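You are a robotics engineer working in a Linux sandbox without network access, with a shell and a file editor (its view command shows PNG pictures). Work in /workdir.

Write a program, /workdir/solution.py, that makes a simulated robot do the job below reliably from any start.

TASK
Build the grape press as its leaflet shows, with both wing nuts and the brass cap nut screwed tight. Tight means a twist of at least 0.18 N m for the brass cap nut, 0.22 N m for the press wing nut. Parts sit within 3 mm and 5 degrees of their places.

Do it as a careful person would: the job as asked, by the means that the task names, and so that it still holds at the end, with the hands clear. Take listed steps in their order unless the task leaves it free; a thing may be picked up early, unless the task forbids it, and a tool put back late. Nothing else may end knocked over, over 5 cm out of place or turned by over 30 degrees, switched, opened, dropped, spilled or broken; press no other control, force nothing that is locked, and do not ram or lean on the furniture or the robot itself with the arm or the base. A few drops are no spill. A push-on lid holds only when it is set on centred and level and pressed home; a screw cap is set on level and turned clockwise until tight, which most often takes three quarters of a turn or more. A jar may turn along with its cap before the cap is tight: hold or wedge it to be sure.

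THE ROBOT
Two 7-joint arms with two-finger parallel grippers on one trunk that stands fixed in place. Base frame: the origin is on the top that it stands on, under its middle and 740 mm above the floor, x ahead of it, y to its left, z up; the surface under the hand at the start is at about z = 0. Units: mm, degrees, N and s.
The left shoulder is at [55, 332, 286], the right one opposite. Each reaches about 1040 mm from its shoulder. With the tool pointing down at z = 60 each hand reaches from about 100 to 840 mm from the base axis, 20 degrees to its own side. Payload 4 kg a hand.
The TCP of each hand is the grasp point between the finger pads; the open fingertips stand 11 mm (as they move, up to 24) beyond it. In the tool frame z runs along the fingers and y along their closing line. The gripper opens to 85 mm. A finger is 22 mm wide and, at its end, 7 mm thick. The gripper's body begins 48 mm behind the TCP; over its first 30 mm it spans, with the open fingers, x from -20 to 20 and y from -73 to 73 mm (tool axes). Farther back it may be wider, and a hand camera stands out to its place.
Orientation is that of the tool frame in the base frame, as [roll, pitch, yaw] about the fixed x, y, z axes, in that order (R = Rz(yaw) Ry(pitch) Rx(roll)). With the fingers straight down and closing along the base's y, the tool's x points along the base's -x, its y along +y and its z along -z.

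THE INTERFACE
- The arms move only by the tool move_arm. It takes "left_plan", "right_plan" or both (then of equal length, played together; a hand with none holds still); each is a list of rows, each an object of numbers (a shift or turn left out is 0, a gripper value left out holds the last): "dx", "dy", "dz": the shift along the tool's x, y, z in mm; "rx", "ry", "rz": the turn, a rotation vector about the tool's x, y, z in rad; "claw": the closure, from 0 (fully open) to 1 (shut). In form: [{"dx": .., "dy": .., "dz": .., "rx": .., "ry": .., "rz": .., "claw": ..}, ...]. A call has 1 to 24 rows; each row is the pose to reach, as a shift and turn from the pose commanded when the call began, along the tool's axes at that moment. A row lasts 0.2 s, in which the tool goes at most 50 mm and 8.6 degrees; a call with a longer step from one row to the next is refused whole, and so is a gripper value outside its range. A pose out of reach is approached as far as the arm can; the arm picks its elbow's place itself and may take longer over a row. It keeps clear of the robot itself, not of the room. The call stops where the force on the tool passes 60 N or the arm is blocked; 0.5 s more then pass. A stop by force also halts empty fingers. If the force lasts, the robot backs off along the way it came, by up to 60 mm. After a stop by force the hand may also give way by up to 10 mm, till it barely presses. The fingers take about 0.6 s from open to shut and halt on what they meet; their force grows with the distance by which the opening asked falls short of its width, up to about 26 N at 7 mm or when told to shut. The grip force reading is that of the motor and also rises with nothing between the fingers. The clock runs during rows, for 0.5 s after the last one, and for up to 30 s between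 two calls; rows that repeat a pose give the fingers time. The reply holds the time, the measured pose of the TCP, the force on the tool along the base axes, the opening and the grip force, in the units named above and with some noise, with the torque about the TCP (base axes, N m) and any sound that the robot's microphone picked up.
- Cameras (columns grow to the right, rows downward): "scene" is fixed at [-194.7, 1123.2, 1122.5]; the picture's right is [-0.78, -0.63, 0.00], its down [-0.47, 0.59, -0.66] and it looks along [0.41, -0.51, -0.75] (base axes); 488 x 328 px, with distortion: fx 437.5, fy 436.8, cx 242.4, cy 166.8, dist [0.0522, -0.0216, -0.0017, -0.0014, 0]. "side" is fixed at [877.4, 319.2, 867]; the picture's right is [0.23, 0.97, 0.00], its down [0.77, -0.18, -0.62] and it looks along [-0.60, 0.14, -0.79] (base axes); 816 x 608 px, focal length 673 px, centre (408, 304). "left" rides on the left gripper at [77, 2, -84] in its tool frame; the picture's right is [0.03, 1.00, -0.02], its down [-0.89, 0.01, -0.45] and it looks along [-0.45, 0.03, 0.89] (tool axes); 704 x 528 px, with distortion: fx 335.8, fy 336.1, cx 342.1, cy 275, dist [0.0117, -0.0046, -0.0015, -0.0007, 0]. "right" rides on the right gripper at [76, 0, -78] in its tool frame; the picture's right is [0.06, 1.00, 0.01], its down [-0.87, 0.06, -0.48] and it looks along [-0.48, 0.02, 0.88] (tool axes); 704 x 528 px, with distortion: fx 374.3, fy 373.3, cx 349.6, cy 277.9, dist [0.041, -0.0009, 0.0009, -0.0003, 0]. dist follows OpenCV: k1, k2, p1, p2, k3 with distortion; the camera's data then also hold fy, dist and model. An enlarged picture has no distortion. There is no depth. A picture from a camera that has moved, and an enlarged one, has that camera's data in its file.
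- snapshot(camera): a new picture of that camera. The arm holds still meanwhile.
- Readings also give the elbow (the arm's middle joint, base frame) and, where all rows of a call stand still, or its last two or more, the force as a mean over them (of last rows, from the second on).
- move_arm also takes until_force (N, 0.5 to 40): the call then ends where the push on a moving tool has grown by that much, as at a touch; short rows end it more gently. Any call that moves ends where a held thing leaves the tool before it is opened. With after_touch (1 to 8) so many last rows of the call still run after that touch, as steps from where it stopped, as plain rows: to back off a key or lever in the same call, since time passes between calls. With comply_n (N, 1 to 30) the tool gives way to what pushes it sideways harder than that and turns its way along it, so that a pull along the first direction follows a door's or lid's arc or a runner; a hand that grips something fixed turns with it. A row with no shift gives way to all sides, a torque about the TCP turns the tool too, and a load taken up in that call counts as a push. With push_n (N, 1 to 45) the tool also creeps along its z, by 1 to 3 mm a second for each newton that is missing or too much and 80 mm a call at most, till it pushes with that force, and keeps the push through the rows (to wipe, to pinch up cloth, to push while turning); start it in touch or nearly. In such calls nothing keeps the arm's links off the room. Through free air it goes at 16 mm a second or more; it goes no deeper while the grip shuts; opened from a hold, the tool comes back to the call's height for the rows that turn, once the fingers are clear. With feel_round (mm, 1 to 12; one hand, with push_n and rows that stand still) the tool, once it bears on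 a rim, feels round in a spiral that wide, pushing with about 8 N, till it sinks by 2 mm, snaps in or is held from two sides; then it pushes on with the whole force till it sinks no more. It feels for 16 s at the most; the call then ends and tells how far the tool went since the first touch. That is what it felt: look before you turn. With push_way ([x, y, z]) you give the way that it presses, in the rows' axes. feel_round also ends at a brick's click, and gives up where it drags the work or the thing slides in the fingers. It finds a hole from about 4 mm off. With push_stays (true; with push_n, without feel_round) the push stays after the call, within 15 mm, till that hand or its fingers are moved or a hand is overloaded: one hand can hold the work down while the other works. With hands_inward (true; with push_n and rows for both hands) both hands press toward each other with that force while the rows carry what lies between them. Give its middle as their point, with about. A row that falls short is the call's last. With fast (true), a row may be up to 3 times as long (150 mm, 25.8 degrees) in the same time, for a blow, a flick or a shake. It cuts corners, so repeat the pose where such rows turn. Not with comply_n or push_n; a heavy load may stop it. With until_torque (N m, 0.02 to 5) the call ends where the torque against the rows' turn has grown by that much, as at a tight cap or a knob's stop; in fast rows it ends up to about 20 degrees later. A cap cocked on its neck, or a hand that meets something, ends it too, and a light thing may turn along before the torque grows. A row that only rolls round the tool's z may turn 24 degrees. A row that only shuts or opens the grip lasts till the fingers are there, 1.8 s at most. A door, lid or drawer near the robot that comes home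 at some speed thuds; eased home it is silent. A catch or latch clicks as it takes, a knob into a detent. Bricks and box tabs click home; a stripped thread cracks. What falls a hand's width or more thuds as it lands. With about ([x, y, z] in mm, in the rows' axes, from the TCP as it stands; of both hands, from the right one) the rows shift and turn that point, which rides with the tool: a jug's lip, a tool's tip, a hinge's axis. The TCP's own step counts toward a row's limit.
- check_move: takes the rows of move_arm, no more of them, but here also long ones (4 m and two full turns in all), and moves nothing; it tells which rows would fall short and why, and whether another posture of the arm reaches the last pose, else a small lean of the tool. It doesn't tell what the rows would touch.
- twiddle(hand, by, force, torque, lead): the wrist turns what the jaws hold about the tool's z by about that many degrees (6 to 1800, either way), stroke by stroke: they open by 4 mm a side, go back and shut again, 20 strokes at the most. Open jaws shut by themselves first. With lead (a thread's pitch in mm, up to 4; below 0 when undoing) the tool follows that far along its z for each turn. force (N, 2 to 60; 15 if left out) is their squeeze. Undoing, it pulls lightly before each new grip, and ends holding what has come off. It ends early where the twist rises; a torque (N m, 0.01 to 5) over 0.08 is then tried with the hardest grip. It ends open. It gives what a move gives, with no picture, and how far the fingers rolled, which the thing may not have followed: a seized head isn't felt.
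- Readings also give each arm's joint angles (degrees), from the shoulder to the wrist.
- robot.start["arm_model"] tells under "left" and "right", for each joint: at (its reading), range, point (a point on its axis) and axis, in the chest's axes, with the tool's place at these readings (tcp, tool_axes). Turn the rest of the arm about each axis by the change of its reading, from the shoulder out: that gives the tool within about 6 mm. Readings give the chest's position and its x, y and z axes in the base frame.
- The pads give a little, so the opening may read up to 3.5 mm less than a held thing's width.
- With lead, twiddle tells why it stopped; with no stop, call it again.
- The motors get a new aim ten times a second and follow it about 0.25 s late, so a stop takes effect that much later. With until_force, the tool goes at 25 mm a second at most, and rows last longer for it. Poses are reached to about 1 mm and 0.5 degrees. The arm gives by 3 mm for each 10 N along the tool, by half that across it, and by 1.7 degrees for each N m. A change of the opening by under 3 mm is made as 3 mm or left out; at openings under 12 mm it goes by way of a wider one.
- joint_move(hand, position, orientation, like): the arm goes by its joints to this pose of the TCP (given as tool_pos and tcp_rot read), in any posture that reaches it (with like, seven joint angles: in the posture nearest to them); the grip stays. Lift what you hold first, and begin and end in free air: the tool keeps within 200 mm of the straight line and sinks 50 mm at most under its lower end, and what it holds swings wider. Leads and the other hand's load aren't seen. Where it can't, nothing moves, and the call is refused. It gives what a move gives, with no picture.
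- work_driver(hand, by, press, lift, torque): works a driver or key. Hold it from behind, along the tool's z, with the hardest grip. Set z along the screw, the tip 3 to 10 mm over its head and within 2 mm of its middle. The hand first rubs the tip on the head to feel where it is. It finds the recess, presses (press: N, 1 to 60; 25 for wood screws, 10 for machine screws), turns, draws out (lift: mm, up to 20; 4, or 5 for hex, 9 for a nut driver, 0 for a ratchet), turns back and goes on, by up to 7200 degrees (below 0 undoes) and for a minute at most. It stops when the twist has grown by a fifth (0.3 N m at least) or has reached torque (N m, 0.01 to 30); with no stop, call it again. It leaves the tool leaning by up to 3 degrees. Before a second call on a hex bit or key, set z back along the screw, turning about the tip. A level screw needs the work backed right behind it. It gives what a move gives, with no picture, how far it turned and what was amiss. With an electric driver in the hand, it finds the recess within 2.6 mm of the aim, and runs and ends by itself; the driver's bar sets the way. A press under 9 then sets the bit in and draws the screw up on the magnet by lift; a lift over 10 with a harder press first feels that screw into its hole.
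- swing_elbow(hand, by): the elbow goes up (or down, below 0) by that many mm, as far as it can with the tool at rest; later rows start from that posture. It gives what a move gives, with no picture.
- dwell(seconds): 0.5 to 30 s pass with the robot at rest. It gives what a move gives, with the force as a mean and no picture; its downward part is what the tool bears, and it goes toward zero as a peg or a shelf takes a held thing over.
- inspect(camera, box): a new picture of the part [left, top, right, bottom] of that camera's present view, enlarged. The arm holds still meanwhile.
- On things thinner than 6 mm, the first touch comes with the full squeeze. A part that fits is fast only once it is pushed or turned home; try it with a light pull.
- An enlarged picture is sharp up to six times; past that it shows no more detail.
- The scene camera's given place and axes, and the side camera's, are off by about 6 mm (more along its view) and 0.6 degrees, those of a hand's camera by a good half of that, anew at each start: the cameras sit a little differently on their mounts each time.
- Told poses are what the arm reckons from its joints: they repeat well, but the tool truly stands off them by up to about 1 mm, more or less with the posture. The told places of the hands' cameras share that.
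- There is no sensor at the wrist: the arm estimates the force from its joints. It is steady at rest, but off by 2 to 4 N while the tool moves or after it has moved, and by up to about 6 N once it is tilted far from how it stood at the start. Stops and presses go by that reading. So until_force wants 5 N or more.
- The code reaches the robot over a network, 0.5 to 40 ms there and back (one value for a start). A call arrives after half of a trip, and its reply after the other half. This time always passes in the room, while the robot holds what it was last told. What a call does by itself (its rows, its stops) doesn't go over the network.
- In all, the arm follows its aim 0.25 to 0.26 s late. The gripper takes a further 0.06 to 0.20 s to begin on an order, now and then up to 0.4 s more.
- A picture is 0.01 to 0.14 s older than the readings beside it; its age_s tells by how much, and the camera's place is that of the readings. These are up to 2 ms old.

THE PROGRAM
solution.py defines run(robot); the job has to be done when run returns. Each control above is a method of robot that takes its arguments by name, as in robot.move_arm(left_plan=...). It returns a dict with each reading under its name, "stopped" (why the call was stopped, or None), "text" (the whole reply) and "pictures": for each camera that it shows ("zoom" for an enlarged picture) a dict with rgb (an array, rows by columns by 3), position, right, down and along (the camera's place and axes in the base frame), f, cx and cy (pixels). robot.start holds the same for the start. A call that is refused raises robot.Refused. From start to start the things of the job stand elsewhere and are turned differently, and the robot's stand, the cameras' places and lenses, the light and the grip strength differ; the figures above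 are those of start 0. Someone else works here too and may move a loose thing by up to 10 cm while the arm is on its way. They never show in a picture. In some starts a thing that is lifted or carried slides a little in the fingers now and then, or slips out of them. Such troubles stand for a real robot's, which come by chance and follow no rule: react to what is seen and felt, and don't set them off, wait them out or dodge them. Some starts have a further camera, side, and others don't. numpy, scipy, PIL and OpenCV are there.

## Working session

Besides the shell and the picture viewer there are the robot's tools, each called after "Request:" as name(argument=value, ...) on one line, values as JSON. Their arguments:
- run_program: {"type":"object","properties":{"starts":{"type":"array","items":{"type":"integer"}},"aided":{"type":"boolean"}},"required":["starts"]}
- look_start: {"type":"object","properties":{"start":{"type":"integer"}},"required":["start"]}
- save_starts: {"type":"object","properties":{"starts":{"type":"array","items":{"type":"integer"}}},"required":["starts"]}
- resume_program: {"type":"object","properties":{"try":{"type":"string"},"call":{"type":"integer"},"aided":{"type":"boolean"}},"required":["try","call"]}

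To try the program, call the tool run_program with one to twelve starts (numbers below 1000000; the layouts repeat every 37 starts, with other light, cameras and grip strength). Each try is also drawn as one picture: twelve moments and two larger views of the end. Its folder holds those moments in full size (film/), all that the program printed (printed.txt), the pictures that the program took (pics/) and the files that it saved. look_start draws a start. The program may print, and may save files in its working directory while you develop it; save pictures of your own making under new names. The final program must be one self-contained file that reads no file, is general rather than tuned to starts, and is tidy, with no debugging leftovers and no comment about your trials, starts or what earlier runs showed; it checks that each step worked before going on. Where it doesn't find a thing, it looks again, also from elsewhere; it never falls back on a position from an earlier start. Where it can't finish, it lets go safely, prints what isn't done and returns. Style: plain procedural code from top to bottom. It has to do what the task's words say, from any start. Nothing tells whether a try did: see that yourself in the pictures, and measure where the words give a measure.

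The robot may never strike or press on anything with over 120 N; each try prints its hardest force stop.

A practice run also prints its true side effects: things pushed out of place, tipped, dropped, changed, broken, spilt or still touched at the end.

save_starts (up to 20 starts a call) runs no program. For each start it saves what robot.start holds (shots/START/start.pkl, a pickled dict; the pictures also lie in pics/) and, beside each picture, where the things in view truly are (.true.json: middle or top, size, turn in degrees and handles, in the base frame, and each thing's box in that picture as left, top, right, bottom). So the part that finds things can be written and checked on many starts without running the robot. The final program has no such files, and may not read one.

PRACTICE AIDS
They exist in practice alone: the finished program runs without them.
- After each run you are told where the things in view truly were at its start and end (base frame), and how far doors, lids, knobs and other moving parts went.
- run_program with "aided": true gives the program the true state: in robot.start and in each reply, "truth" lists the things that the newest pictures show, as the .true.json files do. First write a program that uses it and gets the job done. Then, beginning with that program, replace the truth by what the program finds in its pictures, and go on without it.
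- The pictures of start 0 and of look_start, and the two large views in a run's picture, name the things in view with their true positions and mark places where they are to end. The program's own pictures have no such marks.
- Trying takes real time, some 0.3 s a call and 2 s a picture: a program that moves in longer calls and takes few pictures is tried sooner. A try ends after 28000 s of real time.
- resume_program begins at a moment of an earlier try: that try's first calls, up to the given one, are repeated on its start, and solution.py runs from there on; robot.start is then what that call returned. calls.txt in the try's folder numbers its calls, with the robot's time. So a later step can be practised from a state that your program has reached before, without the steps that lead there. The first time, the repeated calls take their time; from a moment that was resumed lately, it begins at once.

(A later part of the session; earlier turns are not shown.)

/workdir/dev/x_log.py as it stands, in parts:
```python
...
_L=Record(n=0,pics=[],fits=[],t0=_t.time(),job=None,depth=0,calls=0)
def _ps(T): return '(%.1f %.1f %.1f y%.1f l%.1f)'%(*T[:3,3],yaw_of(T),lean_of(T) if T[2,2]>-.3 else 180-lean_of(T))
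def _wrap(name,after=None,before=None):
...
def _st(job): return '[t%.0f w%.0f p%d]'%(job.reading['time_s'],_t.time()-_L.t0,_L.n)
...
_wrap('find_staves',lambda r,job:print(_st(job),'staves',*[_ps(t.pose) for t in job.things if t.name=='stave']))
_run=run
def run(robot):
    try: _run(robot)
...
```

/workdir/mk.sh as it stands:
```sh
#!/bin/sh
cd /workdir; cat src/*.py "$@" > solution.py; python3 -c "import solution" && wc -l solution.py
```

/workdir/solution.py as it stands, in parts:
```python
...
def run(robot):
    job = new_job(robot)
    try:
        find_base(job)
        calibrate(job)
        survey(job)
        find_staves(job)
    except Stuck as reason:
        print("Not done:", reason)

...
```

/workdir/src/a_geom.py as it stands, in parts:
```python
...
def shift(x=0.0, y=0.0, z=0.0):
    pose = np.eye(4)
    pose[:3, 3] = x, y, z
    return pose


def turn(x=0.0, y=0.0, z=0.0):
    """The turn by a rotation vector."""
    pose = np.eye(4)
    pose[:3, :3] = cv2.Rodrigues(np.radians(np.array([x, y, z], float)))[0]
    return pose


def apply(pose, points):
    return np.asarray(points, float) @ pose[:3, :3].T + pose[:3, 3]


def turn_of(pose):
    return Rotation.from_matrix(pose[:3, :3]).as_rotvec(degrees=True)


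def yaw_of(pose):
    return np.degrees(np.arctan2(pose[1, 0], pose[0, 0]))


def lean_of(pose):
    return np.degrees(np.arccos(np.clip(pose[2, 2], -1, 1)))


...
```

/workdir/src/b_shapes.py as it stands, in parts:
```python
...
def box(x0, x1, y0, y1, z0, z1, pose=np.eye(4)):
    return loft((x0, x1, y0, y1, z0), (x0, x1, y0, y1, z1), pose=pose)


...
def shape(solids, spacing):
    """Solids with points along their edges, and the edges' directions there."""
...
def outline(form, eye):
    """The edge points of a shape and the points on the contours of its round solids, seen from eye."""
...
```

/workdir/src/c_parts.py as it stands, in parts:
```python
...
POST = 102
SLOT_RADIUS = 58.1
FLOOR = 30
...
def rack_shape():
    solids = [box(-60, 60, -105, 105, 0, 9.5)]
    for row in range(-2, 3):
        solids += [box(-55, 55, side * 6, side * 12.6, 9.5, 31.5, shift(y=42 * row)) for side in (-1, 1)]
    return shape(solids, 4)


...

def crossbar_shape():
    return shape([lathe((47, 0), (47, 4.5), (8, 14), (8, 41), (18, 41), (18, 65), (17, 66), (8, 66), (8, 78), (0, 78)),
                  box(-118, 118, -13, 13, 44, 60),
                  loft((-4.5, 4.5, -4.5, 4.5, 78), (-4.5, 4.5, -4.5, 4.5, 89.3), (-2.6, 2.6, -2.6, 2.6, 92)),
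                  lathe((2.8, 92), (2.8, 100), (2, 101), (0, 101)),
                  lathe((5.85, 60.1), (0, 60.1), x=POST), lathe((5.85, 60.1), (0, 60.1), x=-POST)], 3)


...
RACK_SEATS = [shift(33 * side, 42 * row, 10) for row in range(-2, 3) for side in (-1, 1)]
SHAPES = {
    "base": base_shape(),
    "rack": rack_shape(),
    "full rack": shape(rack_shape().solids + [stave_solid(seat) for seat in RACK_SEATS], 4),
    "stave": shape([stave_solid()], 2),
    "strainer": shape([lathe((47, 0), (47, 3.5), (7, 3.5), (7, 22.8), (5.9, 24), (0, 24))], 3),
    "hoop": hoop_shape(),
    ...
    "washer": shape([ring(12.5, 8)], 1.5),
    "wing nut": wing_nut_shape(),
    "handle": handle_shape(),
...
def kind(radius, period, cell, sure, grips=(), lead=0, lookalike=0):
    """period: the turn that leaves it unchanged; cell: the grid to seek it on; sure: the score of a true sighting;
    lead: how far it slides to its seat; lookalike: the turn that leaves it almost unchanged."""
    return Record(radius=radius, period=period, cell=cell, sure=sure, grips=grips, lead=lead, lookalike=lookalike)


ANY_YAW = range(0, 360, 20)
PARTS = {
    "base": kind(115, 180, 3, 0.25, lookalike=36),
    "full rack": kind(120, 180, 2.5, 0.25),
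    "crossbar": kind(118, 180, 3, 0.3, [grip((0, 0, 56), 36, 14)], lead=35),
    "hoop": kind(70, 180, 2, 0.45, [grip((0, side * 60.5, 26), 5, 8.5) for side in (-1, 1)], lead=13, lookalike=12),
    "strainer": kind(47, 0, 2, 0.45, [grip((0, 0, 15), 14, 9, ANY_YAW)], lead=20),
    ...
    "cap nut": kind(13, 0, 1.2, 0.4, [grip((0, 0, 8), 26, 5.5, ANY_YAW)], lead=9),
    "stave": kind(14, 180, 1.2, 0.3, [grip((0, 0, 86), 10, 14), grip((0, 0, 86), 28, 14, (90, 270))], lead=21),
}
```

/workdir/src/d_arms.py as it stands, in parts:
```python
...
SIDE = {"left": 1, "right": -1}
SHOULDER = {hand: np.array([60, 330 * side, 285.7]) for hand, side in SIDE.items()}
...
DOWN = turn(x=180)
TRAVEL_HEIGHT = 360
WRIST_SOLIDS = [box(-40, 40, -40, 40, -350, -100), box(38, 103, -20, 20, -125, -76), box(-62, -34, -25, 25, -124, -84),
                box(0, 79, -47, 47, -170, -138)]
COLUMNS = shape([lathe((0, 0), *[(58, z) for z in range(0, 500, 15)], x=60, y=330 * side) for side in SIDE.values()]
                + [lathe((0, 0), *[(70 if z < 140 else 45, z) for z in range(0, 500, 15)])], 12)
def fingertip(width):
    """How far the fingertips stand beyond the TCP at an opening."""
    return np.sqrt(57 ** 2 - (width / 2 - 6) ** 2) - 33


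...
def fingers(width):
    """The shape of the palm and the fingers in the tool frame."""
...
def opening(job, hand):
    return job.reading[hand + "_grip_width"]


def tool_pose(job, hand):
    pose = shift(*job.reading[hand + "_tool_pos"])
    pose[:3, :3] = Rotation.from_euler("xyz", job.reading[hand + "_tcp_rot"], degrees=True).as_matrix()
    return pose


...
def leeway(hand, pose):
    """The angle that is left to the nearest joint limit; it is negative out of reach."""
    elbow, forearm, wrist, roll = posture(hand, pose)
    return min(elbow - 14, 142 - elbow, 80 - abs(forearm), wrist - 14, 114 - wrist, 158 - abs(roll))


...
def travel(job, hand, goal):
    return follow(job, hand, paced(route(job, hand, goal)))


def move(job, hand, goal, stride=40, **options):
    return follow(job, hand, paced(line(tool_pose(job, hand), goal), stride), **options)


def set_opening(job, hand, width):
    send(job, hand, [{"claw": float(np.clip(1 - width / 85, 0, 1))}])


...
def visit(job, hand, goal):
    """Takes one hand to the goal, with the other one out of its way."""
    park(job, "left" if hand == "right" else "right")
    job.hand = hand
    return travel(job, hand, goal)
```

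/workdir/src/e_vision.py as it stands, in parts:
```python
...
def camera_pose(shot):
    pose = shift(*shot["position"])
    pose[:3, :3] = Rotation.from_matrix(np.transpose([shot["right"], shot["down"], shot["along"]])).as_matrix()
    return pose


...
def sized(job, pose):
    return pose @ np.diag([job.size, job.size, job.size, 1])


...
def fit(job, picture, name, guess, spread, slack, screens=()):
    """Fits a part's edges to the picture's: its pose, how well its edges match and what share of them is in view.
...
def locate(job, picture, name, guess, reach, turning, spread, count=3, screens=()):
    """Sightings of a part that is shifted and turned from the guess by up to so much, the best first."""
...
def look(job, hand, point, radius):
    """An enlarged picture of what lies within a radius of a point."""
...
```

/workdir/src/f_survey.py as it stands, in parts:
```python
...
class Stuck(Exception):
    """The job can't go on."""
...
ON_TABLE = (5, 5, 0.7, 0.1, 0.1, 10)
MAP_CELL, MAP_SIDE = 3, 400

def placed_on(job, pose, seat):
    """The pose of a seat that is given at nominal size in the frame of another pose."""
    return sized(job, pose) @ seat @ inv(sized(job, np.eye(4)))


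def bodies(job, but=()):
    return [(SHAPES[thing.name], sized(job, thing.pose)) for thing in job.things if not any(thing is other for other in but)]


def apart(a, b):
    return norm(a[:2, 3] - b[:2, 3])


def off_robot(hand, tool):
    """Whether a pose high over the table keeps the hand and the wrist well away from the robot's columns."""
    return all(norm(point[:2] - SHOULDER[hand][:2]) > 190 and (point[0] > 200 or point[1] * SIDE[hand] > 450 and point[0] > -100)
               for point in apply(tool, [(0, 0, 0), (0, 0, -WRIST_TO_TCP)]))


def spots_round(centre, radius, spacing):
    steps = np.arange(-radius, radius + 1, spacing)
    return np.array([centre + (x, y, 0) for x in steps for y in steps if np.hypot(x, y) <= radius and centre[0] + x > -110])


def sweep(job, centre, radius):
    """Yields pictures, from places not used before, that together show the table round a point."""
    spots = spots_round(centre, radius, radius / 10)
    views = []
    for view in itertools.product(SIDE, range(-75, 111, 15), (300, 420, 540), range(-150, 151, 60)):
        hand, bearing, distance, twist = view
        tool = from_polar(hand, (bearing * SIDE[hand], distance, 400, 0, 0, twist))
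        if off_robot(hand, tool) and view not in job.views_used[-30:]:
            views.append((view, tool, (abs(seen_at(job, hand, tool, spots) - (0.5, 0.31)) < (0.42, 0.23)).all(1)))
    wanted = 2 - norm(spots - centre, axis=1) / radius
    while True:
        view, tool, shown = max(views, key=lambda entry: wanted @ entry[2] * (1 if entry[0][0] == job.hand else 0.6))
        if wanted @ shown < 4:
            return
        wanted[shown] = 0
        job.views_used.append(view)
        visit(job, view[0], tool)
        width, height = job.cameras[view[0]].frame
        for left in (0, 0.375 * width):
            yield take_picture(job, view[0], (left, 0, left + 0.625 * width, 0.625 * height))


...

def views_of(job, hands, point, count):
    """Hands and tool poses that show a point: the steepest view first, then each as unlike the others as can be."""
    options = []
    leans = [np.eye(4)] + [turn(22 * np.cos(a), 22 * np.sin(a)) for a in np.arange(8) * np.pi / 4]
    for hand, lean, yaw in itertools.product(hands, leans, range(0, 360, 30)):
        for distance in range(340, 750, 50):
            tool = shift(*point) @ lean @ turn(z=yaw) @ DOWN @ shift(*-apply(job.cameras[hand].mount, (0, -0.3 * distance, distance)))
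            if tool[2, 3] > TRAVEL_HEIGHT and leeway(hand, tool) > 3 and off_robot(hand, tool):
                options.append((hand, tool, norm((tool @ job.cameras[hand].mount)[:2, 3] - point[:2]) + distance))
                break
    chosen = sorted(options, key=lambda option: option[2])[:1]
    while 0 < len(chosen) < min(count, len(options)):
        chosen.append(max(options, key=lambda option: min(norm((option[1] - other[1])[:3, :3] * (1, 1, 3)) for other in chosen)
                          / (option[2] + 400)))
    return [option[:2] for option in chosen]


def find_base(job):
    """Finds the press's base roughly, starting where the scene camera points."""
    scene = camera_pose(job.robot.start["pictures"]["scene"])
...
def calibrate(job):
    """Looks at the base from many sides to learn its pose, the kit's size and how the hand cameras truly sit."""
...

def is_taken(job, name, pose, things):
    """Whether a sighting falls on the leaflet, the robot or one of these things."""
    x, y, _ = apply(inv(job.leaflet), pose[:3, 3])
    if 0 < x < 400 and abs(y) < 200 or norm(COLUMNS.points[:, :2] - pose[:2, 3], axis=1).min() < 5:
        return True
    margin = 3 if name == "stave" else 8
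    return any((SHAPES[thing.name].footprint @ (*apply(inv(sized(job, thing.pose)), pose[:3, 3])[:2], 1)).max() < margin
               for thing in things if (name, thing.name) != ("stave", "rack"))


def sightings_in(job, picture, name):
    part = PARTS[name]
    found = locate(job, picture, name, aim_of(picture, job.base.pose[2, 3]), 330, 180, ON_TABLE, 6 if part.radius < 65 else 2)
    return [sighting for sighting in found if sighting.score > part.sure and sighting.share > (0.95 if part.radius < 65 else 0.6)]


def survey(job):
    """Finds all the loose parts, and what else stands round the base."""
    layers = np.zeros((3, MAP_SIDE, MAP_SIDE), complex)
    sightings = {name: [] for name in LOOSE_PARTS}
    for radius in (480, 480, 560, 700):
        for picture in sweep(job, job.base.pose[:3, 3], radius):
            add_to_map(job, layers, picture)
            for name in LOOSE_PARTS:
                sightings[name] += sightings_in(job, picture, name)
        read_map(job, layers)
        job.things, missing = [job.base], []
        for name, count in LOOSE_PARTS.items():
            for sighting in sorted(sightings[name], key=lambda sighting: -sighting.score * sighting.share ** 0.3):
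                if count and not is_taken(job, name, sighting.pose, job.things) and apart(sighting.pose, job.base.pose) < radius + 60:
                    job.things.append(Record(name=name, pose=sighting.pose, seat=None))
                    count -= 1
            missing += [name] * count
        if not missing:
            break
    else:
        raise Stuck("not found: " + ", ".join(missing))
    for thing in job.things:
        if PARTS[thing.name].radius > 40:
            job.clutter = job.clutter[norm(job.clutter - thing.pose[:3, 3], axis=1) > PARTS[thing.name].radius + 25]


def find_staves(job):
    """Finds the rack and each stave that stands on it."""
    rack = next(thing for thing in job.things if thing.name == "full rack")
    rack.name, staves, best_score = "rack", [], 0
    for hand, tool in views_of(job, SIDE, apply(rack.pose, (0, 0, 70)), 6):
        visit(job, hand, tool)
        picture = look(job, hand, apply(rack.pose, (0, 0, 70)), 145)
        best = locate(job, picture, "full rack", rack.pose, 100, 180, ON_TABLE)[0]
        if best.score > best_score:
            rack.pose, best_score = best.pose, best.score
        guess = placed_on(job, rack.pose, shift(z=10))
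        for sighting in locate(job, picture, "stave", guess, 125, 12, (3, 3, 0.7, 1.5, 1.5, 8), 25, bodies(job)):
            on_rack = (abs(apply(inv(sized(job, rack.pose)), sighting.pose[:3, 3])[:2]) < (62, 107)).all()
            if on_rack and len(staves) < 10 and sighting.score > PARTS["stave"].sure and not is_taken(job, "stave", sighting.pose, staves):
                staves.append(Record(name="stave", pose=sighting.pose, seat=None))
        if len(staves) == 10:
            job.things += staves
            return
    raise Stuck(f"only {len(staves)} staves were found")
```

View /workdir/tmp/m.png

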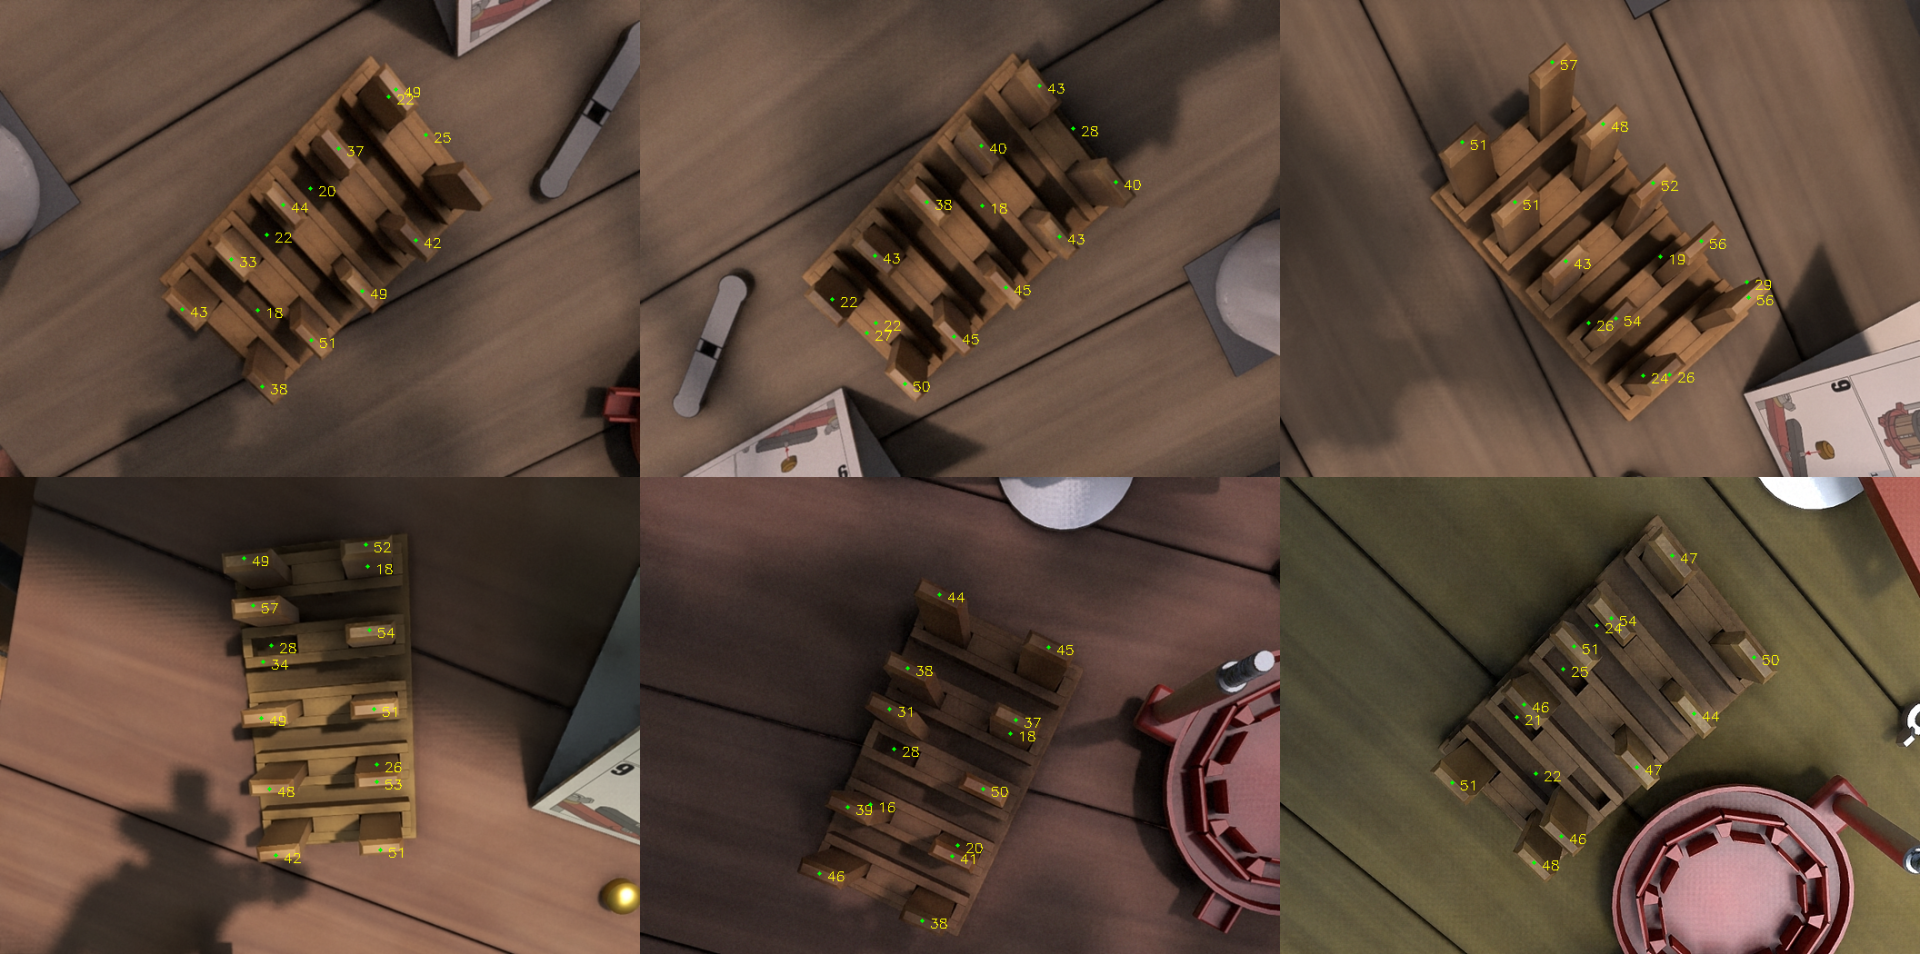

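```bash
cd /workdir && cat > dev/ed.py <<'E'
def sub(f,a,b,n=1):
    f='/workdir/'+f;s=open(f).read();assert s.count(a)>=1,('missing',a);assert n==0 or s.count(a)==n,('count',s.count(a),a);open(f,'w').write(s.replace(a,b))
def fn(f,name,new):
    """replace top-level function"""
    import re
    f='/workdir/'+f;s=open(f).read();a=s.index('\ndef '+name+'(')+1;m=re.search(r'\n\n\n(?=\S)',s[a:]);b=a+m.start() if m else len(s.rstrip('\n'))
    s=s[:a]+new.strip('\n')+s[b:] if new.strip() else s[:a].rstrip('\n')+s[b:]
    open(f,'w').write(s)
E
python3 - <<'E'
exec(open('/workdir/dev/ed.py').read())
sub('src/c_parts.py','''shift(y=42 * row)) for side in (-1, 1)]
''','''shift(y=42 * row)) for side in (-1, 1)]
        solids += [box(x0, x1, -6, 6, 9.5, 31.5, shift(y=42 * row)) for x0, x1 in ((-55, -48.8), (-17.3, 17.3), (48.8, 55))]
''')
fn('src/f_survey.py','views_of','''
def views_of(job, hands, point, count):
    """Hands and tool poses that show a point: the steepest view first, then each as unlike the others as can be."""
    options = []
    leans = [np.eye(4)] + [turn(22 * np.cos(a), 22 * np.sin(a)) for a in np.arange(8) * np.pi / 4]
    for hand, lean, yaw, aside in itertools.product(hands, leans, range(0, 360, 40), (-0.45, 0, 0.45)):
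        mount = job.cameras[hand].mount
        for depth in range(330, 750, 50):
            tool = shift(*point) @ lean @ turn(z=yaw) @ DOWN @ shift(*-apply(mount, depth * np.array([aside, -0.3, 1])))
            if tool[2, 3] > TRAVEL_HEIGHT and leeway(hand, tool) > 3 and off_robot(hand, tool):
                eye = (tool @ mount)[:3, 3] - point
                options.append(Record(view=(hand, tool), effort=norm(eye[:2]) + depth + 600 + 150 * (hand != job.hand),
                                      traits=np.r_[tool[:2, 0], 3 * tool[:2, 2], eye[:2] / 250, 2 * aside]))
                break
    chosen = sorted(options, key=lambda option: option.effort)[:1]
    while 0 < len(chosen) < min(count, len(options)):
        chosen.append(max(options, key=lambda option: min(norm(option.traits - other.traits) for other in chosen) / option.effort))
    return [option.view for option in chosen]
''')
fn('src/f_survey.py','find_staves','''
def find_staves(job):
    """Finds the rack and each stave on it. Wood on wood shows poorly, so several views have to agree."""
    rack = next(thing for thing in job.things if thing.name == "full rack")
    rack.name, best_score, pictures, guesses = "rack", 0, [], []
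    for hand, tool in views_of(job, SIDE, apply(rack.pose, (0, 0, 70)), 6):
        visit(job, hand, tool)
        picture = look(job, hand, apply(rack.pose, (0, 0, 70)), 135)
        pictures.append(picture)
        best = locate(job, picture, "full rack", rack.pose, 100, 180, ON_TABLE)[0]
        if best.score > best_score:
            rack.pose, best_score = best.pose, best.score
        screens = bodies(job)
        found = [fit(job, picture, "stave", placed_on(job, rack.pose, seat), IN_RACK, 1.5, screens) for seat in RACK_SEATS]
        found += locate(job, picture, "stave", placed_on(job, rack.pose, shift(z=10)), 125, 12, IN_RACK, 25, screens)
        guesses += [sighting.pose for sighting in found if sighting.score > 0.2 and is_on(job, rack, sighting.pose, 3)]
        if len(pictures) < 3:
            continue
        scores = [np.mean([fit(job, view, "stave", guess, (0.7, 0.7, 0.5, 0.3, 0.3, 2), 1, screens).score for view in pictures])
                  for guess in guesses]
        staves = []
        for index in np.argsort(scores)[::-1]:
            if scores[index] > PARTS["stave"].sure and not any(is_on(job, stave, guesses[index], 6) for stave in staves):
                staves.append(Record(name="stave", pose=guesses[index], seat=None, score=scores[index]))
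        if len(staves) >= 10:
            print(np.round([stave.score for stave in staves], 2))
            job.things += staves[:10]
            return
    raise Stuck("not all staves were found")
''')
fn('src/f_survey.py','is_taken','''
def is_on(job, thing, pose, margin):
    """Whether a pose lies within a margin of a thing's footprint."""
    return (SHAPES[thing.name].footprint @ (*apply(inv(sized(job, thing.pose)), pose[:3, 3])[:2], 1)).max() < margin


def is_taken(job, pose, things):
    """Whether a sighting falls on the leaflet, the robot or one of these things."""
    x, y, _ = apply(inv(job.leaflet), pose[:3, 3])
    return (0 < x < 400 and abs(y) < 190 or norm(COLUMNS.points[:, :2] - pose[:2, 3], axis=1).min() < 5
            or any(is_on(job, thing, pose, 8) for thing in things))
''')
sub('src/f_survey.py','is_taken(job, name, sighting.pose, job.things)','is_taken(job, sighting.pose, job.things)')
sub('src/f_survey.py','MAP_CELL, MAP_SIDE =','IN_RACK = (3, 3, 0.7, 1.5, 1.5, 8)\nMAP_CELL, MAP_SIDE =')
sub('src/c_parts.py','kind(14, 180, 1.2, 0.3,','kind(14, 180, 1.2, 0.22,')
E
cat > src/g_plan.py <<'E'

# ---------------------------------------------------------------- choosing grips

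HOVER = 85
UNFIT = 1000


@functools.cache
def cloud(name):
    """Points all over a part, for keeping clear of it."""
    points = np.vstack([outline(SHAPES[name], np.array(eye))[0] for eye in ((1e4, 0, 0), (0, 1e4, 0))])
    return points[np.unique((points / 4).round(), axis=0, return_index=True)[1]]


def obstacles(job, but=None):
    leaflet = [(0.55 * z - 5, y, z) for z in range(0, 310, 12) for y in range(-228, 229, 12)]
    return np.vstack([COLUMNS.points, apply(job.leaflet, leaflet)]
                     + [apply(sized(job, thing.pose), cloud(thing.name)) for thing in job.things if thing is not but])


def clearance(tool, width, points):
    """The distance from the gripper to the nearest of the points that stand higher than its fingertips."""
    lowest = apply(tool, [(x, 0, fingertip(width)) for x in (-11, 11)])[:, 2].min()
    local = apply(inv(tool), points[points[:, 2] > lowest])
    local = local[(abs(local[:, :2]) < (125, 95)).all(1)]
    return min((local @ solid.planes[:, :3].T + solid.planes[:, 3]).max(1).min(initial=20) for solid in fingers(width).solids + WRIST_SOLIDS)


def awkwardness(job, hand, tool, width, points, rise):
    """The cost of working at a tool pose, from which the hand must be able to back off and to rise."""
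    lean = lean_of(tool @ DOWN)
    if lean > 52:
        return UNFIT
    poses = [tool, tool @ shift(z=-HOVER), shift(z=rise) @ tool]
    slack = min(leeway(hand, pose) for pose in poses)
    if slack < 0:
        return UNFIT
    gap = min(clearance(pose, width, points) for pose in poses + [tool @ shift(z=-HOVER / 2)])
    if gap < 1:
        return UNFIT
    clutter = np.vstack([job.clutter + (0, 0, z) for z in (20, 45)])
    failures = sum(other == hand and norm((pose - tool)[:3] / (0.4, 0.4, 0.2, 30)) < 1.5 for other, pose in job.failed)
    return ((lean / 15) ** 2 + (max(0, 15 - slack) / 10) ** 2 + 20 / gap - 1 + (20 - clearance(tool, width, clutter)) / 15
            + 8 * failures)


def grasps(job, name):
    """All the ways to hold a part: the tool's pose in the part's frame, and the width between the fingers."""
    for place in PARTS[name].grips:
        width = place.width * job.size
        for yaw, tilt in itertools.product(place.yaws, (0, -10, 10, -20, 20, -32, 32, -45, 45)):
            inset = min(place.room * job.size / (np.cos(np.radians(tilt)) + abs(np.sin(np.radians(tilt)))), 13)
            corner = max(0, 11 - inset) * np.clip(tilt / 25, -1, 1)
            yield Record(width=width, open=round(width + 14), tool=shift(*place.centre * job.size) @ turn(z=yaw) @ turn(y=tilt) @ DOWN
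                         @ shift(-corner, 0, inset - fingertip(width)))


def best_plan(job, part, goals, upright=False):
    """The least awkward hand and grasp that take a part to one of the goals."""
    points = obstacles(job, but=part)
    costs = {}

    def cost_at(hand, tool, width, rise):
        key = hand, width, (tool.round(2) + 0).tobytes()
        if key not in costs:
            costs[key] = awkwardness(job, hand, tool, width, points[norm(points[:, :2] - tool[:2, 3], axis=1) < 130 + points[:, 2]], rise)
        return costs[key]

    turns = [turn(z=yaw) for yaw in (range(0, 360, 180) if PARTS[part.name].period and part.name != "wing nut" else ANY_YAW)]
    best = Record(cost=UNFIT, part=part)
    for hand, grasp in itertools.product(SIDE, list(grasps(job, part.name))):
        if upright and lean_of(grasp.tool @ DOWN) > 1 or (lean_of(grasp.tool @ DOWN) / 15) ** 2 > best.cost:
            continue
        taking = cost_at(hand, part.pose @ grasp.tool, grasp.open, 40) + 0.3 * (hand != job.hand)
        for goal, spin in itertools.product(goals, turns):
            if taking < best.cost:
                cost = taking + cost_at(hand, goal @ spin @ grasp.tool, grasp.open, PARTS[part.name].lead + 25)
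                if cost < best.cost:
                    best = Record(cost=cost, part=part, hand=hand, grasp=grasp, goal=goal @ spin)
    return best


def free_places(job, part, goal):
    """Places to set a part down between the hand that is nearest to it and the hand that is nearest to its goal."""
    if part.name == "stave":
        rack = next(thing for thing in job.things if thing.name == "rack")
        seats = [placed_on(job, rack.pose, seat) for seat in RACK_SEATS]
        return [seat for seat in seats if all(apart(seat, thing.pose) > 30 for thing in job.things if thing.name == "stave")]
    points = np.vstack([obstacles(job, but=part), job.clutter])
    among = ConvexHull([thing.pose[:2, 3] for thing in job.things] + [job.leaflet[:2, 3]] + [SHOULDER[hand][:2] for hand in SIDE]).equations
    shoulders = [min(SHOULDER.values(), key=lambda shoulder: norm(shoulder[:2] - pose[:2, 3])) for pose in (part.pose, goal)]

    def cost(spot):
        room = norm(points[:, :2] - spot[:2], axis=1).min() - PARTS[part.name].radius
        stretch = max(abs(norm(shoulder[:2] - spot[:2]) - 480) for shoulder in shoulders)
        return UNFIT if room < 15 or (among @ (*spot[:2], 1)).max() > 0 else (stretch / 130) ** 4 + 60 / room

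    spots = sorted(spots_round(job.base.pose[:3, 3], 500, 25), key=cost)[:4]
    yaws = range(0, 180, 45) if PARTS[part.name].period else [0]
    return [shift(*spot) @ turn(z=yaw) for spot in spots if cost(spot) < UNFIT for yaw in yaws]

E
cat > src/h_run.py <<'E'

# ---------------------------------------------------------------- handling parts

def middle_of(job, name, pose):
    return apply(sized(job, pose), SHAPES[name].points.mean(0))


def move_base(job, pose):
    """Notes the base's pose, and with it the poses of the parts that sit on it."""
    for thing in job.things:
        if thing.seat is not None:
            thing.pose = placed_on(job, pose, thing.seat)


def find_again(job, part):
    """Looks for a part that is not where it was, in ever wider circles."""
    others = [thing for thing in job.things if thing is not part]
    for radius in (130, 300, 600):
        for picture in sweep(job, np.r_[part.pose[:2, 3], job.base.pose[2, 3]], radius):
            for sighting in sightings_in(job, picture, part.name):
                if not is_taken(job, sighting.pose, others):
                    part.pose = sighting.pose
                    return
    raise Stuck(f"the {part.name} is lost")


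def sight(job, hand, part):
    """A close look at a loose part; tells whether it was seen near its known pose, and corrects that."""
    facts = PARTS[part.name]
    picture = look(job, hand, middle_of(job, part.name, part.pose), max(55, facts.radius + 15))
    spread = IN_RACK if part.name == "stave" else ON_TABLE
    screens = bodies(job, but=[part])
    found = locate(job, picture, part.name, part.pose, 6 if part.name == "stave" else 12, 90 if facts.lookalike else 8, spread, 2, screens)
    best = max(found + [fit(job, picture, part.name, part.pose, spread, 1.5, screens)], key=lambda sighting: sighting.score)
    if best.score > facts.sure:
        part.pose = best.pose
    return best.score > facts.sure


def holds(job, plan):
    return plan.grasp.width - 4 < opening(job, plan.hand) < plan.grasp.width + 3


def take(job, plan):
    """Picks the part up, if it still lies where it was planned for."""
    hand, part, expected = plan.hand, plan.part, plan.part.pose
    set_opening(job, hand, 85)
    arrived = visit(job, hand, part.pose @ plan.grasp.tool @ shift(z=-HOVER))
    if arrived and not sight(job, hand, part):
        find_again(job, part)
        return False
    if PARTS[part.name].period and abs(yaw_of(inv(expected) @ part.pose)) > 90:
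        part.pose = part.pose @ turn(z=180)
    if apart(expected, part.pose) > 6 or norm(turn_of(inv(expected) @ part.pose)) > 8:
        return False
    tool = part.pose @ plan.grasp.tool
    if arrived:
        set_opening(job, hand, plan.grasp.open)
        depth = 8 + apply(sized(job, part.pose), plan.grasp.top)[2] - apply(tool, (0, 0, 24))[2]
        if move(job, hand, tool @ shift(z=-depth)) and move(job, hand, tool, 5, until_force=12):
            set_opening(job, hand, 0)
            if holds(job, plan):
                plan.held = inv(tool_pose(job, hand)) @ part.pose
                move(job, hand, shift(z=40) @ tool_pose(job, hand), 12)
                return True
            set_opening(job, hand, plan.grasp.open)
        move(job, hand, tool @ shift(z=-HOVER))
    job.failed.append((hand, tool))
    return False


def sight_held(job, plan):
    """Measures how the part sits in the fingers."""
    name, hand = plan.part.name, plan.hand
    picture = look(job, hand, middle_of(job, name, tool_pose(job, hand) @ plan.held), 60 if name == "stave" else PARTS[name].radius + 25)
    along_y = abs(plan.grasp.tool[1, 1]) > 0.7
    spread = (2, 2, 2, 0.5 if along_y else 3, 3 if along_y else 0.5, 2)
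    best = fit(job, picture, name, picture.tool @ plan.held, spread, 2)
    if best.score > 0.6 * PARTS[name].sure:
        plan.held = inv(picture.tool) @ best.pose
    return best


def sight_base(job, plan):
    """Measures the base's pose from where the hand is now."""
    hand = plan.hand
    picture = look(job, hand, apply(job.base.pose, (0, 0, 60)), 140)
    screens = bodies(job, but=[job.base, plan.part]) + [(SHAPES[plan.part.name], sized(job, picture.tool @ plan.held))]
    best = fit(job, picture, "base", job.base.pose, (1, 1, 0.3, 0.02, 0.02, 0.3), 2, screens)
    if best.score > PARTS["base"].sure:
        move_base(job, best.pose)
    return best


def put(job, plan, seat):
    hand, part = plan.hand, plan.part
    lead = PARTS[part.name].lead * job.size
    offset = inv(job.base.pose) @ plan.goal
    travel(job, hand, shift(z=lead + 25) @ plan.goal @ inv(plan.held))
    for attempt in range(3):
        if not holds(job, plan):
            raise Stuck("dropped")
        sight_held(job, plan)
        if seat is not None:
            sight_base(job, plan)
        goal = job.base.pose @ offset
        tool = goal @ inv(plan.held)
        move(job, hand, shift(z=lead + 5) @ tool)
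        move(job, hand, shift(z=-1.5) @ tool, 3, until_force=12)
        short = tool_pose(job, hand)[2, 3] - tool[2, 3]
        print("   short", round(short, 1), (tool_pose(job, hand) - tool)[:2, 3], job.reading[hand + "_force"], job.reading[hand + "_torque"])
        if short < 2 or "nut" in part.name:
            break
        move(job, hand, shift(z=lead + 25) @ tool, 12)
    if "nut" in part.name and seat is not None:
        job.plan = plan
        raise Stuck("nut")
    set_opening(job, hand, plan.grasp.open)
    move(job, hand, tool @ shift(z=-HOVER), 25)
    part.pose = goal
    part.seat = None if seat is None else inv(sized(job, job.base.pose)) @ sized(job, goal)
    sight(job, hand, part)
    print("   placed", (inv(goal) @ part.pose)[:3, 3], turn_of(inv(goal) @ part.pose))
    return seat is not None


def mount(job, name, seat):
    for attempt in range(8):
        goal = placed_on(job, job.base.pose, seat)
        loose = [thing for thing in job.things if thing.name == name and thing.seat is None]
        loose.sort(key=lambda part, others=tuple(loose): min([apart(part.pose, other.pose) for other in others if other is not part] + [35]))
        plans = []
        for part in loose:
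            plans.append(best_plan(job, part, [goal], upright="nut" in name))
            if plans[-1].cost < 7:
                break
        plan = min(plans, key=lambda option: option.cost)
        direct = True
        if plan.cost > 16:
            relay = best_plan(job, plan.part, free_places(job, plan.part, goal))
            if relay.cost + 8 < plan.cost:
                plan, direct = relay, False
        if plan.cost >= UNFIT:
            raise Stuck(f"the {name} is out of reach")
        if take(job, plan) and put(job, plan, seat if direct else None):
            return
    raise Stuck(f"the {name} could not be fitted")


# ---------------------------------------------------------------- the job

def new_job(robot):
    job = Record(robot=robot, reading=robot.start, cameras={}, size=1.0, things=[], views_used=[], failed=[],
                 base=Record(name="base", pose=None, seat=np.eye(4)))
    for hand in SIDE:
        shot = robot.start["pictures"][hand]
        told = inv(tool_pose(job, hand)) @ camera_pose(shot)
        job.cameras[hand] = Record(told=told, mount=told, focal=shot["f"], centre=np.array([shot["cx"], shot["cy"]]),
                                   frame=np.array(shot["rgb"].shape[1::-1]))
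    job.hand = min(SIDE, key=lambda hand: tool_pose(job, hand)[1, 3] * SIDE[hand])
    return job


STEPS = ([("strainer", shift(z=FLOOR))]
         + [("stave", turn(z=36 * slot) @ shift(SLOT_RADIUS, 0, FLOOR) @ turn(z=90)) for slot in (0, 5, 2, 7, 1, 3, 4, 6, 8, 9)]
         + [("hoop", shift(z=117)), ("crossbar", shift(z=116))]
         + [("washer", shift(side * POST, 0, 176)) for side in (1, -1)]
         + [("wing nut", shift(side * POST, 0, 184)) for side in (1, -1)]
         + [("handle", shift(z=194)), ("cap nut", shift(z=208))])


def run(robot):
    job = new_job(robot)
    try:
        find_base(job)
        calibrate(job)
        survey(job)
        find_staves(job)
        for name, seat in STEPS:
            mount(job, name, seat)
    except Stuck as reason:
        print("Not done:", reason)
E
python3 - <<'E'
exec(open('/workdir/dev/ed.py').read())
sub('src/h_run.py','''        depth = 8 + apply(sized(job, part.pose), plan.grasp.top)[2] - apply(tool, (0, 0, 24))[2]
        if move(job, hand, tool @ shift(z=-depth))''','''        if move(job, hand, tool @ shift(z=-35))''')
sub('dev/x_log.py','_run=run\n','''def _tk(job,plan): print(_st(job),'TAKE',plan.part.name,_ps(plan.part.pose),plan.hand,'cost %.1f w %.0f'%(plan.cost,plan.grasp.width),'tool',_ps(plan.part.pose@plan.grasp.tool),'->',_ps(plan.goal@plan.grasp.tool))
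_wrap('take',lambda r,job,plan:print('   took',r,'w %.1f'%(opening(job,plan.hand)-plan.grasp.width),job.reading[plan.hand+'_gripper_force'],job.reading[plan.hand+'_force']),_tk)
def _best(name): return max([f for f in _L.fits if f[0]==_L.n-1 and f[1]==name],key=lambda f:f[4])
def _d(A,B): E=inv(A)@B;return '%s %s'%(E[:3,3].round(1),turn_of(E).round(1))
_wrap('sight',lambda r,job,hand,part:print('   sight p%d'%(_L.n-1),r,'%.2f'%_best(part.name)[4],_d(_L.was,_best(part.name)[3])),lambda job,hand,part:setattr(_L,'was',part.pose))
_wrap('sight_held',lambda r,job,plan:print('   held p%d %.2f'%(_L.n-1,_best(plan.part.name)[4]),_d(_L.was,plan.held),'w %.1f'%(opening(job,plan.hand)-plan.grasp.width)),lambda job,plan:setattr(_L,'was',plan.held))
_wrap('sight_base',lambda r,job,plan:print('   base p%d %.2f sh %.2f'%(_L.n-1,*_best('base')[4:6]),_d(_L.was,job.base.pose)),lambda job,plan:setattr(_L,'was',job.base.pose))
_wrap('find_again',lambda r,job,part:print(_st(job),'  found again',part.name,_ps(part.pose)))
_run=run
''')
E
./mk.sh dev/x_log.py
```

```text
1163 solution.py
```

Request:
run_program(starts=[1,3,5,9])

```text
start 1: the program ran to its end; ended at 638 s after 356 calls; force stops 0; side effects: gp nut0 is still touched; picture: runs/011_start1/film.png
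truly, at the start (base frame, mm): grape press base middle [365.0, 41.0, 88.0], turned -122.0 degrees; strainer disc middle [104.0, 116.0, 7.0], turned -154.0 degrees; oak stave middle [660.0, 360.0, 53.0], turned -62.0 degrees; oak stave middle [625.0, 342.0, 53.0], turned -62.0 degrees; oak stave middle [590.0, 324.0, 53.0], turned 117.0 degrees; oak stave middle [555.0, 305.0, 53.0], turned -62.0 degrees; oak stave middle [520.0, 287.0, 53.0], turned -62.0 degrees; oak stave middle [632.0, 416.0, 53.0], turned -62.0 degrees; oak stave middle [596.0, 397.0, 53.0], turned 118.0 degrees; oak stave middle [561.0, 379.0, 53.0], turned -62.0 degrees; oak stave middle [526.0, 361.0, 53.0], turned -64.0 degrees; oak stave middle [491.0, 342.0, 53.0], turned -62.0 degrees; basket hoop middle [499.0, -228.0, 12.0], turned 96.0 degrees; press crossbar middle [301.0, 303.0, 44.0], turned -10.0 degrees; spindle handle middle [547.0, 94.0, 3.0], turned 103.0 degrees; thick washer middle [356.0, -105.0, 0.0], turned 32.0 degrees
truly, at the end (base frame, mm): grape press base middle [365.0, 41.0, 88.0], turned -122.0 degrees; strainer disc middle [372.0, 36.0, 36.0], turned -14.0 degrees; oak stave middle [402.0, 82.0, 72.0], turned 149.0 degrees; oak stave middle [370.0, 89.0, 72.0], turned -176.0 degrees; oak stave middle [409.0, -6.0, 72.0], turned 41.0 degrees; oak stave middle [345.0, -11.0, 72.0], turned -32.0 degrees; oak stave middle [339.0, 76.0, 72.0], turned -140.0 degrees; oak stave middle [323.0, 48.0, 72.0], turned -104.0 degrees; oak stave middle [378.0, -19.0, 72.0], turned -175.0 degrees; oak stave middle [424.0, 57.0, 72.0], turned -68.0 degrees; oak stave middle [427.0, 23.0, 72.0], turned 77.0 degrees; oak stave middle [323.0, 15.0, 72.0], turned 112.0 degrees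; basket hoop middle [376.0, 33.0, 123.0], turned 60.0 degrees; press crossbar middle [373.0, 36.0, 152.0], turned 59.0 degrees; spindle handle middle [547.0, 94.0, 3.0], turned 103.0 degrees; thick washer middle [323.0, -46.0, 166.0], turned 170.0 degrees

start 3: the program ran to its end; ended at 356 s after 192 calls; force stops 0; side effects: none; picture: runs/011_start3/film.png
truly, at the start (base frame, mm): grape press base middle [296.0, -35.0, 90.0], turned -96.0 degrees; strainer disc middle [530.0, -290.0, 10.0], turned -76.0 degrees; oak stave middle [447.0, 252.0, 55.0], turned -52.0 degrees; oak stave middle [479.0, 275.0, 55.0], turned -57.0 degrees; oak stave middle [511.0, 298.0, 55.0], turned 126.0 degrees; oak stave middle [558.0, 329.0, 55.0], turned 126.0 degrees; oak stave middle [575.0, 344.0, 55.0], turned 126.0 degrees; oak stave middle [483.0, 201.0, 55.0], turned 126.0 degrees; oak stave middle [515.0, 225.0, 55.0], turned 126.0 degrees; oak stave middle [547.0, 248.0, 55.0], turned 126.0 degrees; oak stave middle [579.0, 271.0, 55.0], turned 126.0 degrees; oak stave middle [611.0, 294.0, 55.0], turned 126.0 degrees; basket hoop middle [61.0, -156.0, 14.0], turned 180.0 degrees; press crossbar middle [241.0, 192.0, 46.0], turned -149.0 degrees; spindle handle middle [411.0, -166.0, 6.0], turned -142.0 degrees; thick washer middle [256.0, -437.0, 3.0], turned -169.0 degrees
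truly, at the end (base frame, mm): grape press base middle [296.0, -35.0, 90.0], turned -96.0 degrees; strainer disc middle [304.0, -36.0, 38.0], turned -54.0 degrees; oak stave middle [278.0, 11.0, 74.0], turned -150.0 degrees; oak stave middle [478.0, 274.0, 55.0], turned -56.0 degrees; oak stave middle [255.0, -14.0, 74.0], turned -114.0 degrees; oak stave middle [311.0, 18.0, 74.0], turned -5.0 degrees; oak stave middle [574.0, 344.0, 55.0], turned 126.0 degrees; oak stave middle [484.0, 203.0, 55.0], turned 126.0 degrees; oak stave middle [355.0, -58.0, 74.0], turned 66.0 degrees; oak stave middle [253.0, -47.0, 74.0], turned -78.0 degrees; oak stave middle [300.0, -90.0, 74.0], turned 174.0 degrees; oak stave middle [610.0, 293.0, 55.0], turned 126.0 degrees; basket hoop middle [61.0, -156.0, 14.0], turned 180.0 degrees; press crossbar middle [241.0, 192.0, 46.0], turned -149.0 degrees; spindle handle middle [411.0, -166.0, 6.0], turned -142.0 degrees; thick washer middle [256.0, -437.0, 3.0], turned -169.0 degrees

start 5: the program ran to its end; ended at 646 s after 395 calls; force stops 0; side effects: gp nut0 is still touched; picture: runs/011_start5/film.png
truly, at the start (base frame, mm): grape press base middle [447.0, -102.0, 94.0], turned -125.0 degrees; strainer disc middle [656.0, -200.0, 9.0], turned -160.0 degrees; oak stave middle [332.0, 158.0, 57.0], turned -78.0 degrees; oak stave middle [291.0, 150.0, 57.0], turned 105.0 degrees; oak stave middle [250.0, 142.0, 57.0], turned -77.0 degrees; oak stave middle [210.0, 133.0, 57.0], turned -78.0 degrees; oak stave middle [169.0, 125.0, 57.0], turned -78.0 degrees; oak stave middle [318.0, 222.0, 57.0], turned -78.0 degrees; oak stave middle [278.0, 214.0, 57.0], turned -78.0 degrees; oak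 stave middle [237.0, 205.0, 57.0], turned -78.0 degrees; oak stave middle [196.0, 197.0, 57.0], turned -78.0 degrees; oak stave middle [156.0, 189.0, 57.0], turned -78.0 degrees; basket hoop middle [663.0, 102.0, 14.0], turned 3.0 degrees; press crossbar middle [196.0, -136.0, 47.0], turned -72.0 degrees; spindle handle middle [446.0, 142.0, 4.0], turned -150.0 degrees; thick washer middle [635.0, -16.0, 1.0], turned -108.0 degrees
truly, at the end (base frame, mm): grape press base middle [447.0, -102.0, 94.0], turned -125.0 degrees; strainer disc middle [456.0, -107.0, 39.0], turned -166.0 degrees; oak stave middle [423.0, -65.0, 76.0], turned 37.0 degrees; oak stave middle [400.0, -91.0, 76.0], turned -107.0 degrees; oak stave middle [433.0, -107.0, 53.0], turned 55.0 degrees; oak stave middle [456.0, -51.0, 77.0], turned -179.0 degrees; oak stave middle [510.0, -89.0, 76.0], turned -71.0 degrees; oak stave middle [490.0, -154.0, 76.0], turned -143.0 degrees; oak stave middle [456.0, -165.0, 76.0], turned -179.0 degrees; oak stave middle [401.0, -127.0, 76.0], turned -71.0 degrees; oak stave middle [507.0, -125.0, 77.0], turned 73.0 degrees; oak stave middle [488.0, -62.0, 76.0], turned -35.0 degrees; basket hoop middle [489.0, -70.0, 97.0], turned 49.0 degrees; press crossbar middle [595.0, -175.0, 47.0], turned 98.0 degrees; spindle handle middle [446.0, 142.0, 4.0], turned -150.0 degrees; thick washer middle [766.0, -22.0, 8.0], turned 146.0 degrees

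start 9: the program ran to its end; ended at 619 s after 358 calls; force stops 0; side effects: gp nut0 is still touched; gp hoop does not stay where it was left; picture: runs/011_start9/film.png
truly, at the start (base frame, mm): grape press base middle [162.0, 560.0, 94.0], turned -90.0 degrees; strainer disc middle [-18.0, 439.0, 10.0], turned 155.0 degrees; oak stave middle [-10.0, 800.0, 57.0], turned -84.0 degrees; oak stave middle [31.0, 802.0, 57.0], turned 93.0 degrees; oak stave middle [90.0, 805.0, 57.0], turned 92.0 degrees; oak stave middle [114.0, 806.0, 57.0], turned 93.0 degrees; oak stave middle [155.0, 808.0, 57.0], turned 93.0 degrees; oak stave middle [-7.0, 735.0, 57.0], turned -85.0 degrees; oak stave middle [34.0, 737.0, 57.0], turned 93.0 degrees; oak stave middle [75.0, 739.0, 57.0], turned 93.0 degrees; oak stave middle [117.0, 741.0, 57.0], turned 93.0 degrees; oak stave middle [158.0, 743.0, 57.0], turned 93.0 degrees; basket hoop middle [373.0, 376.0, 14.0], turned -66.0 degrees; press crossbar middle [293.0, 793.0, 48.0], turned -66.0 degrees; spindle handle middle [348.0, 627.0, 5.0], turned -178.0 degrees; thick washer middle [160.0, 340.0, 2.0], turned -106.0 degrees
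truly, at the end (base frame, mm): grape press base middle [162.0, 560.0, 94.0], turned -90.0 degrees; strainer disc middle [174.0, 560.0, 40.0], turned 24.0 degrees; oak stave middle [173.0, 617.0, 77.0], turned 0.0 degrees; oak stave middle [226.0, 578.0, 77.0], turned 108.0 degrees; oak stave middle [173.0, 504.0, 77.0], turned 180.0 degrees; oak stave middle [118.0, 543.0, 77.0], turned 108.0 degrees; oak stave middle [206.0, 606.0, 77.0], turned 143.0 degrees; oak stave middle [119.0, 578.0, 77.0], turned 72.0 degrees; oak stave middle [225.0, 542.0, 77.0], turned -109.0 degrees; oak stave middle [205.0, 515.0, 77.0], turned 36.0 degrees; oak stave middle [139.0, 514.0, 77.0], turned 144.0 degrees; oak stave middle [139.0, 607.0, 77.0], turned 36.0 degrees; basket hoop middle [169.0, 562.0, 130.0], turned -90.0 degrees; press crossbar middle [173.0, 561.0, 161.0], turned 90.0 degrees; spindle handle middle [348.0, 627.0, 5.0], turned -178.0 degrees; thick washer middle [173.0, 661.0, 175.0], turned 44.0 degrees
```

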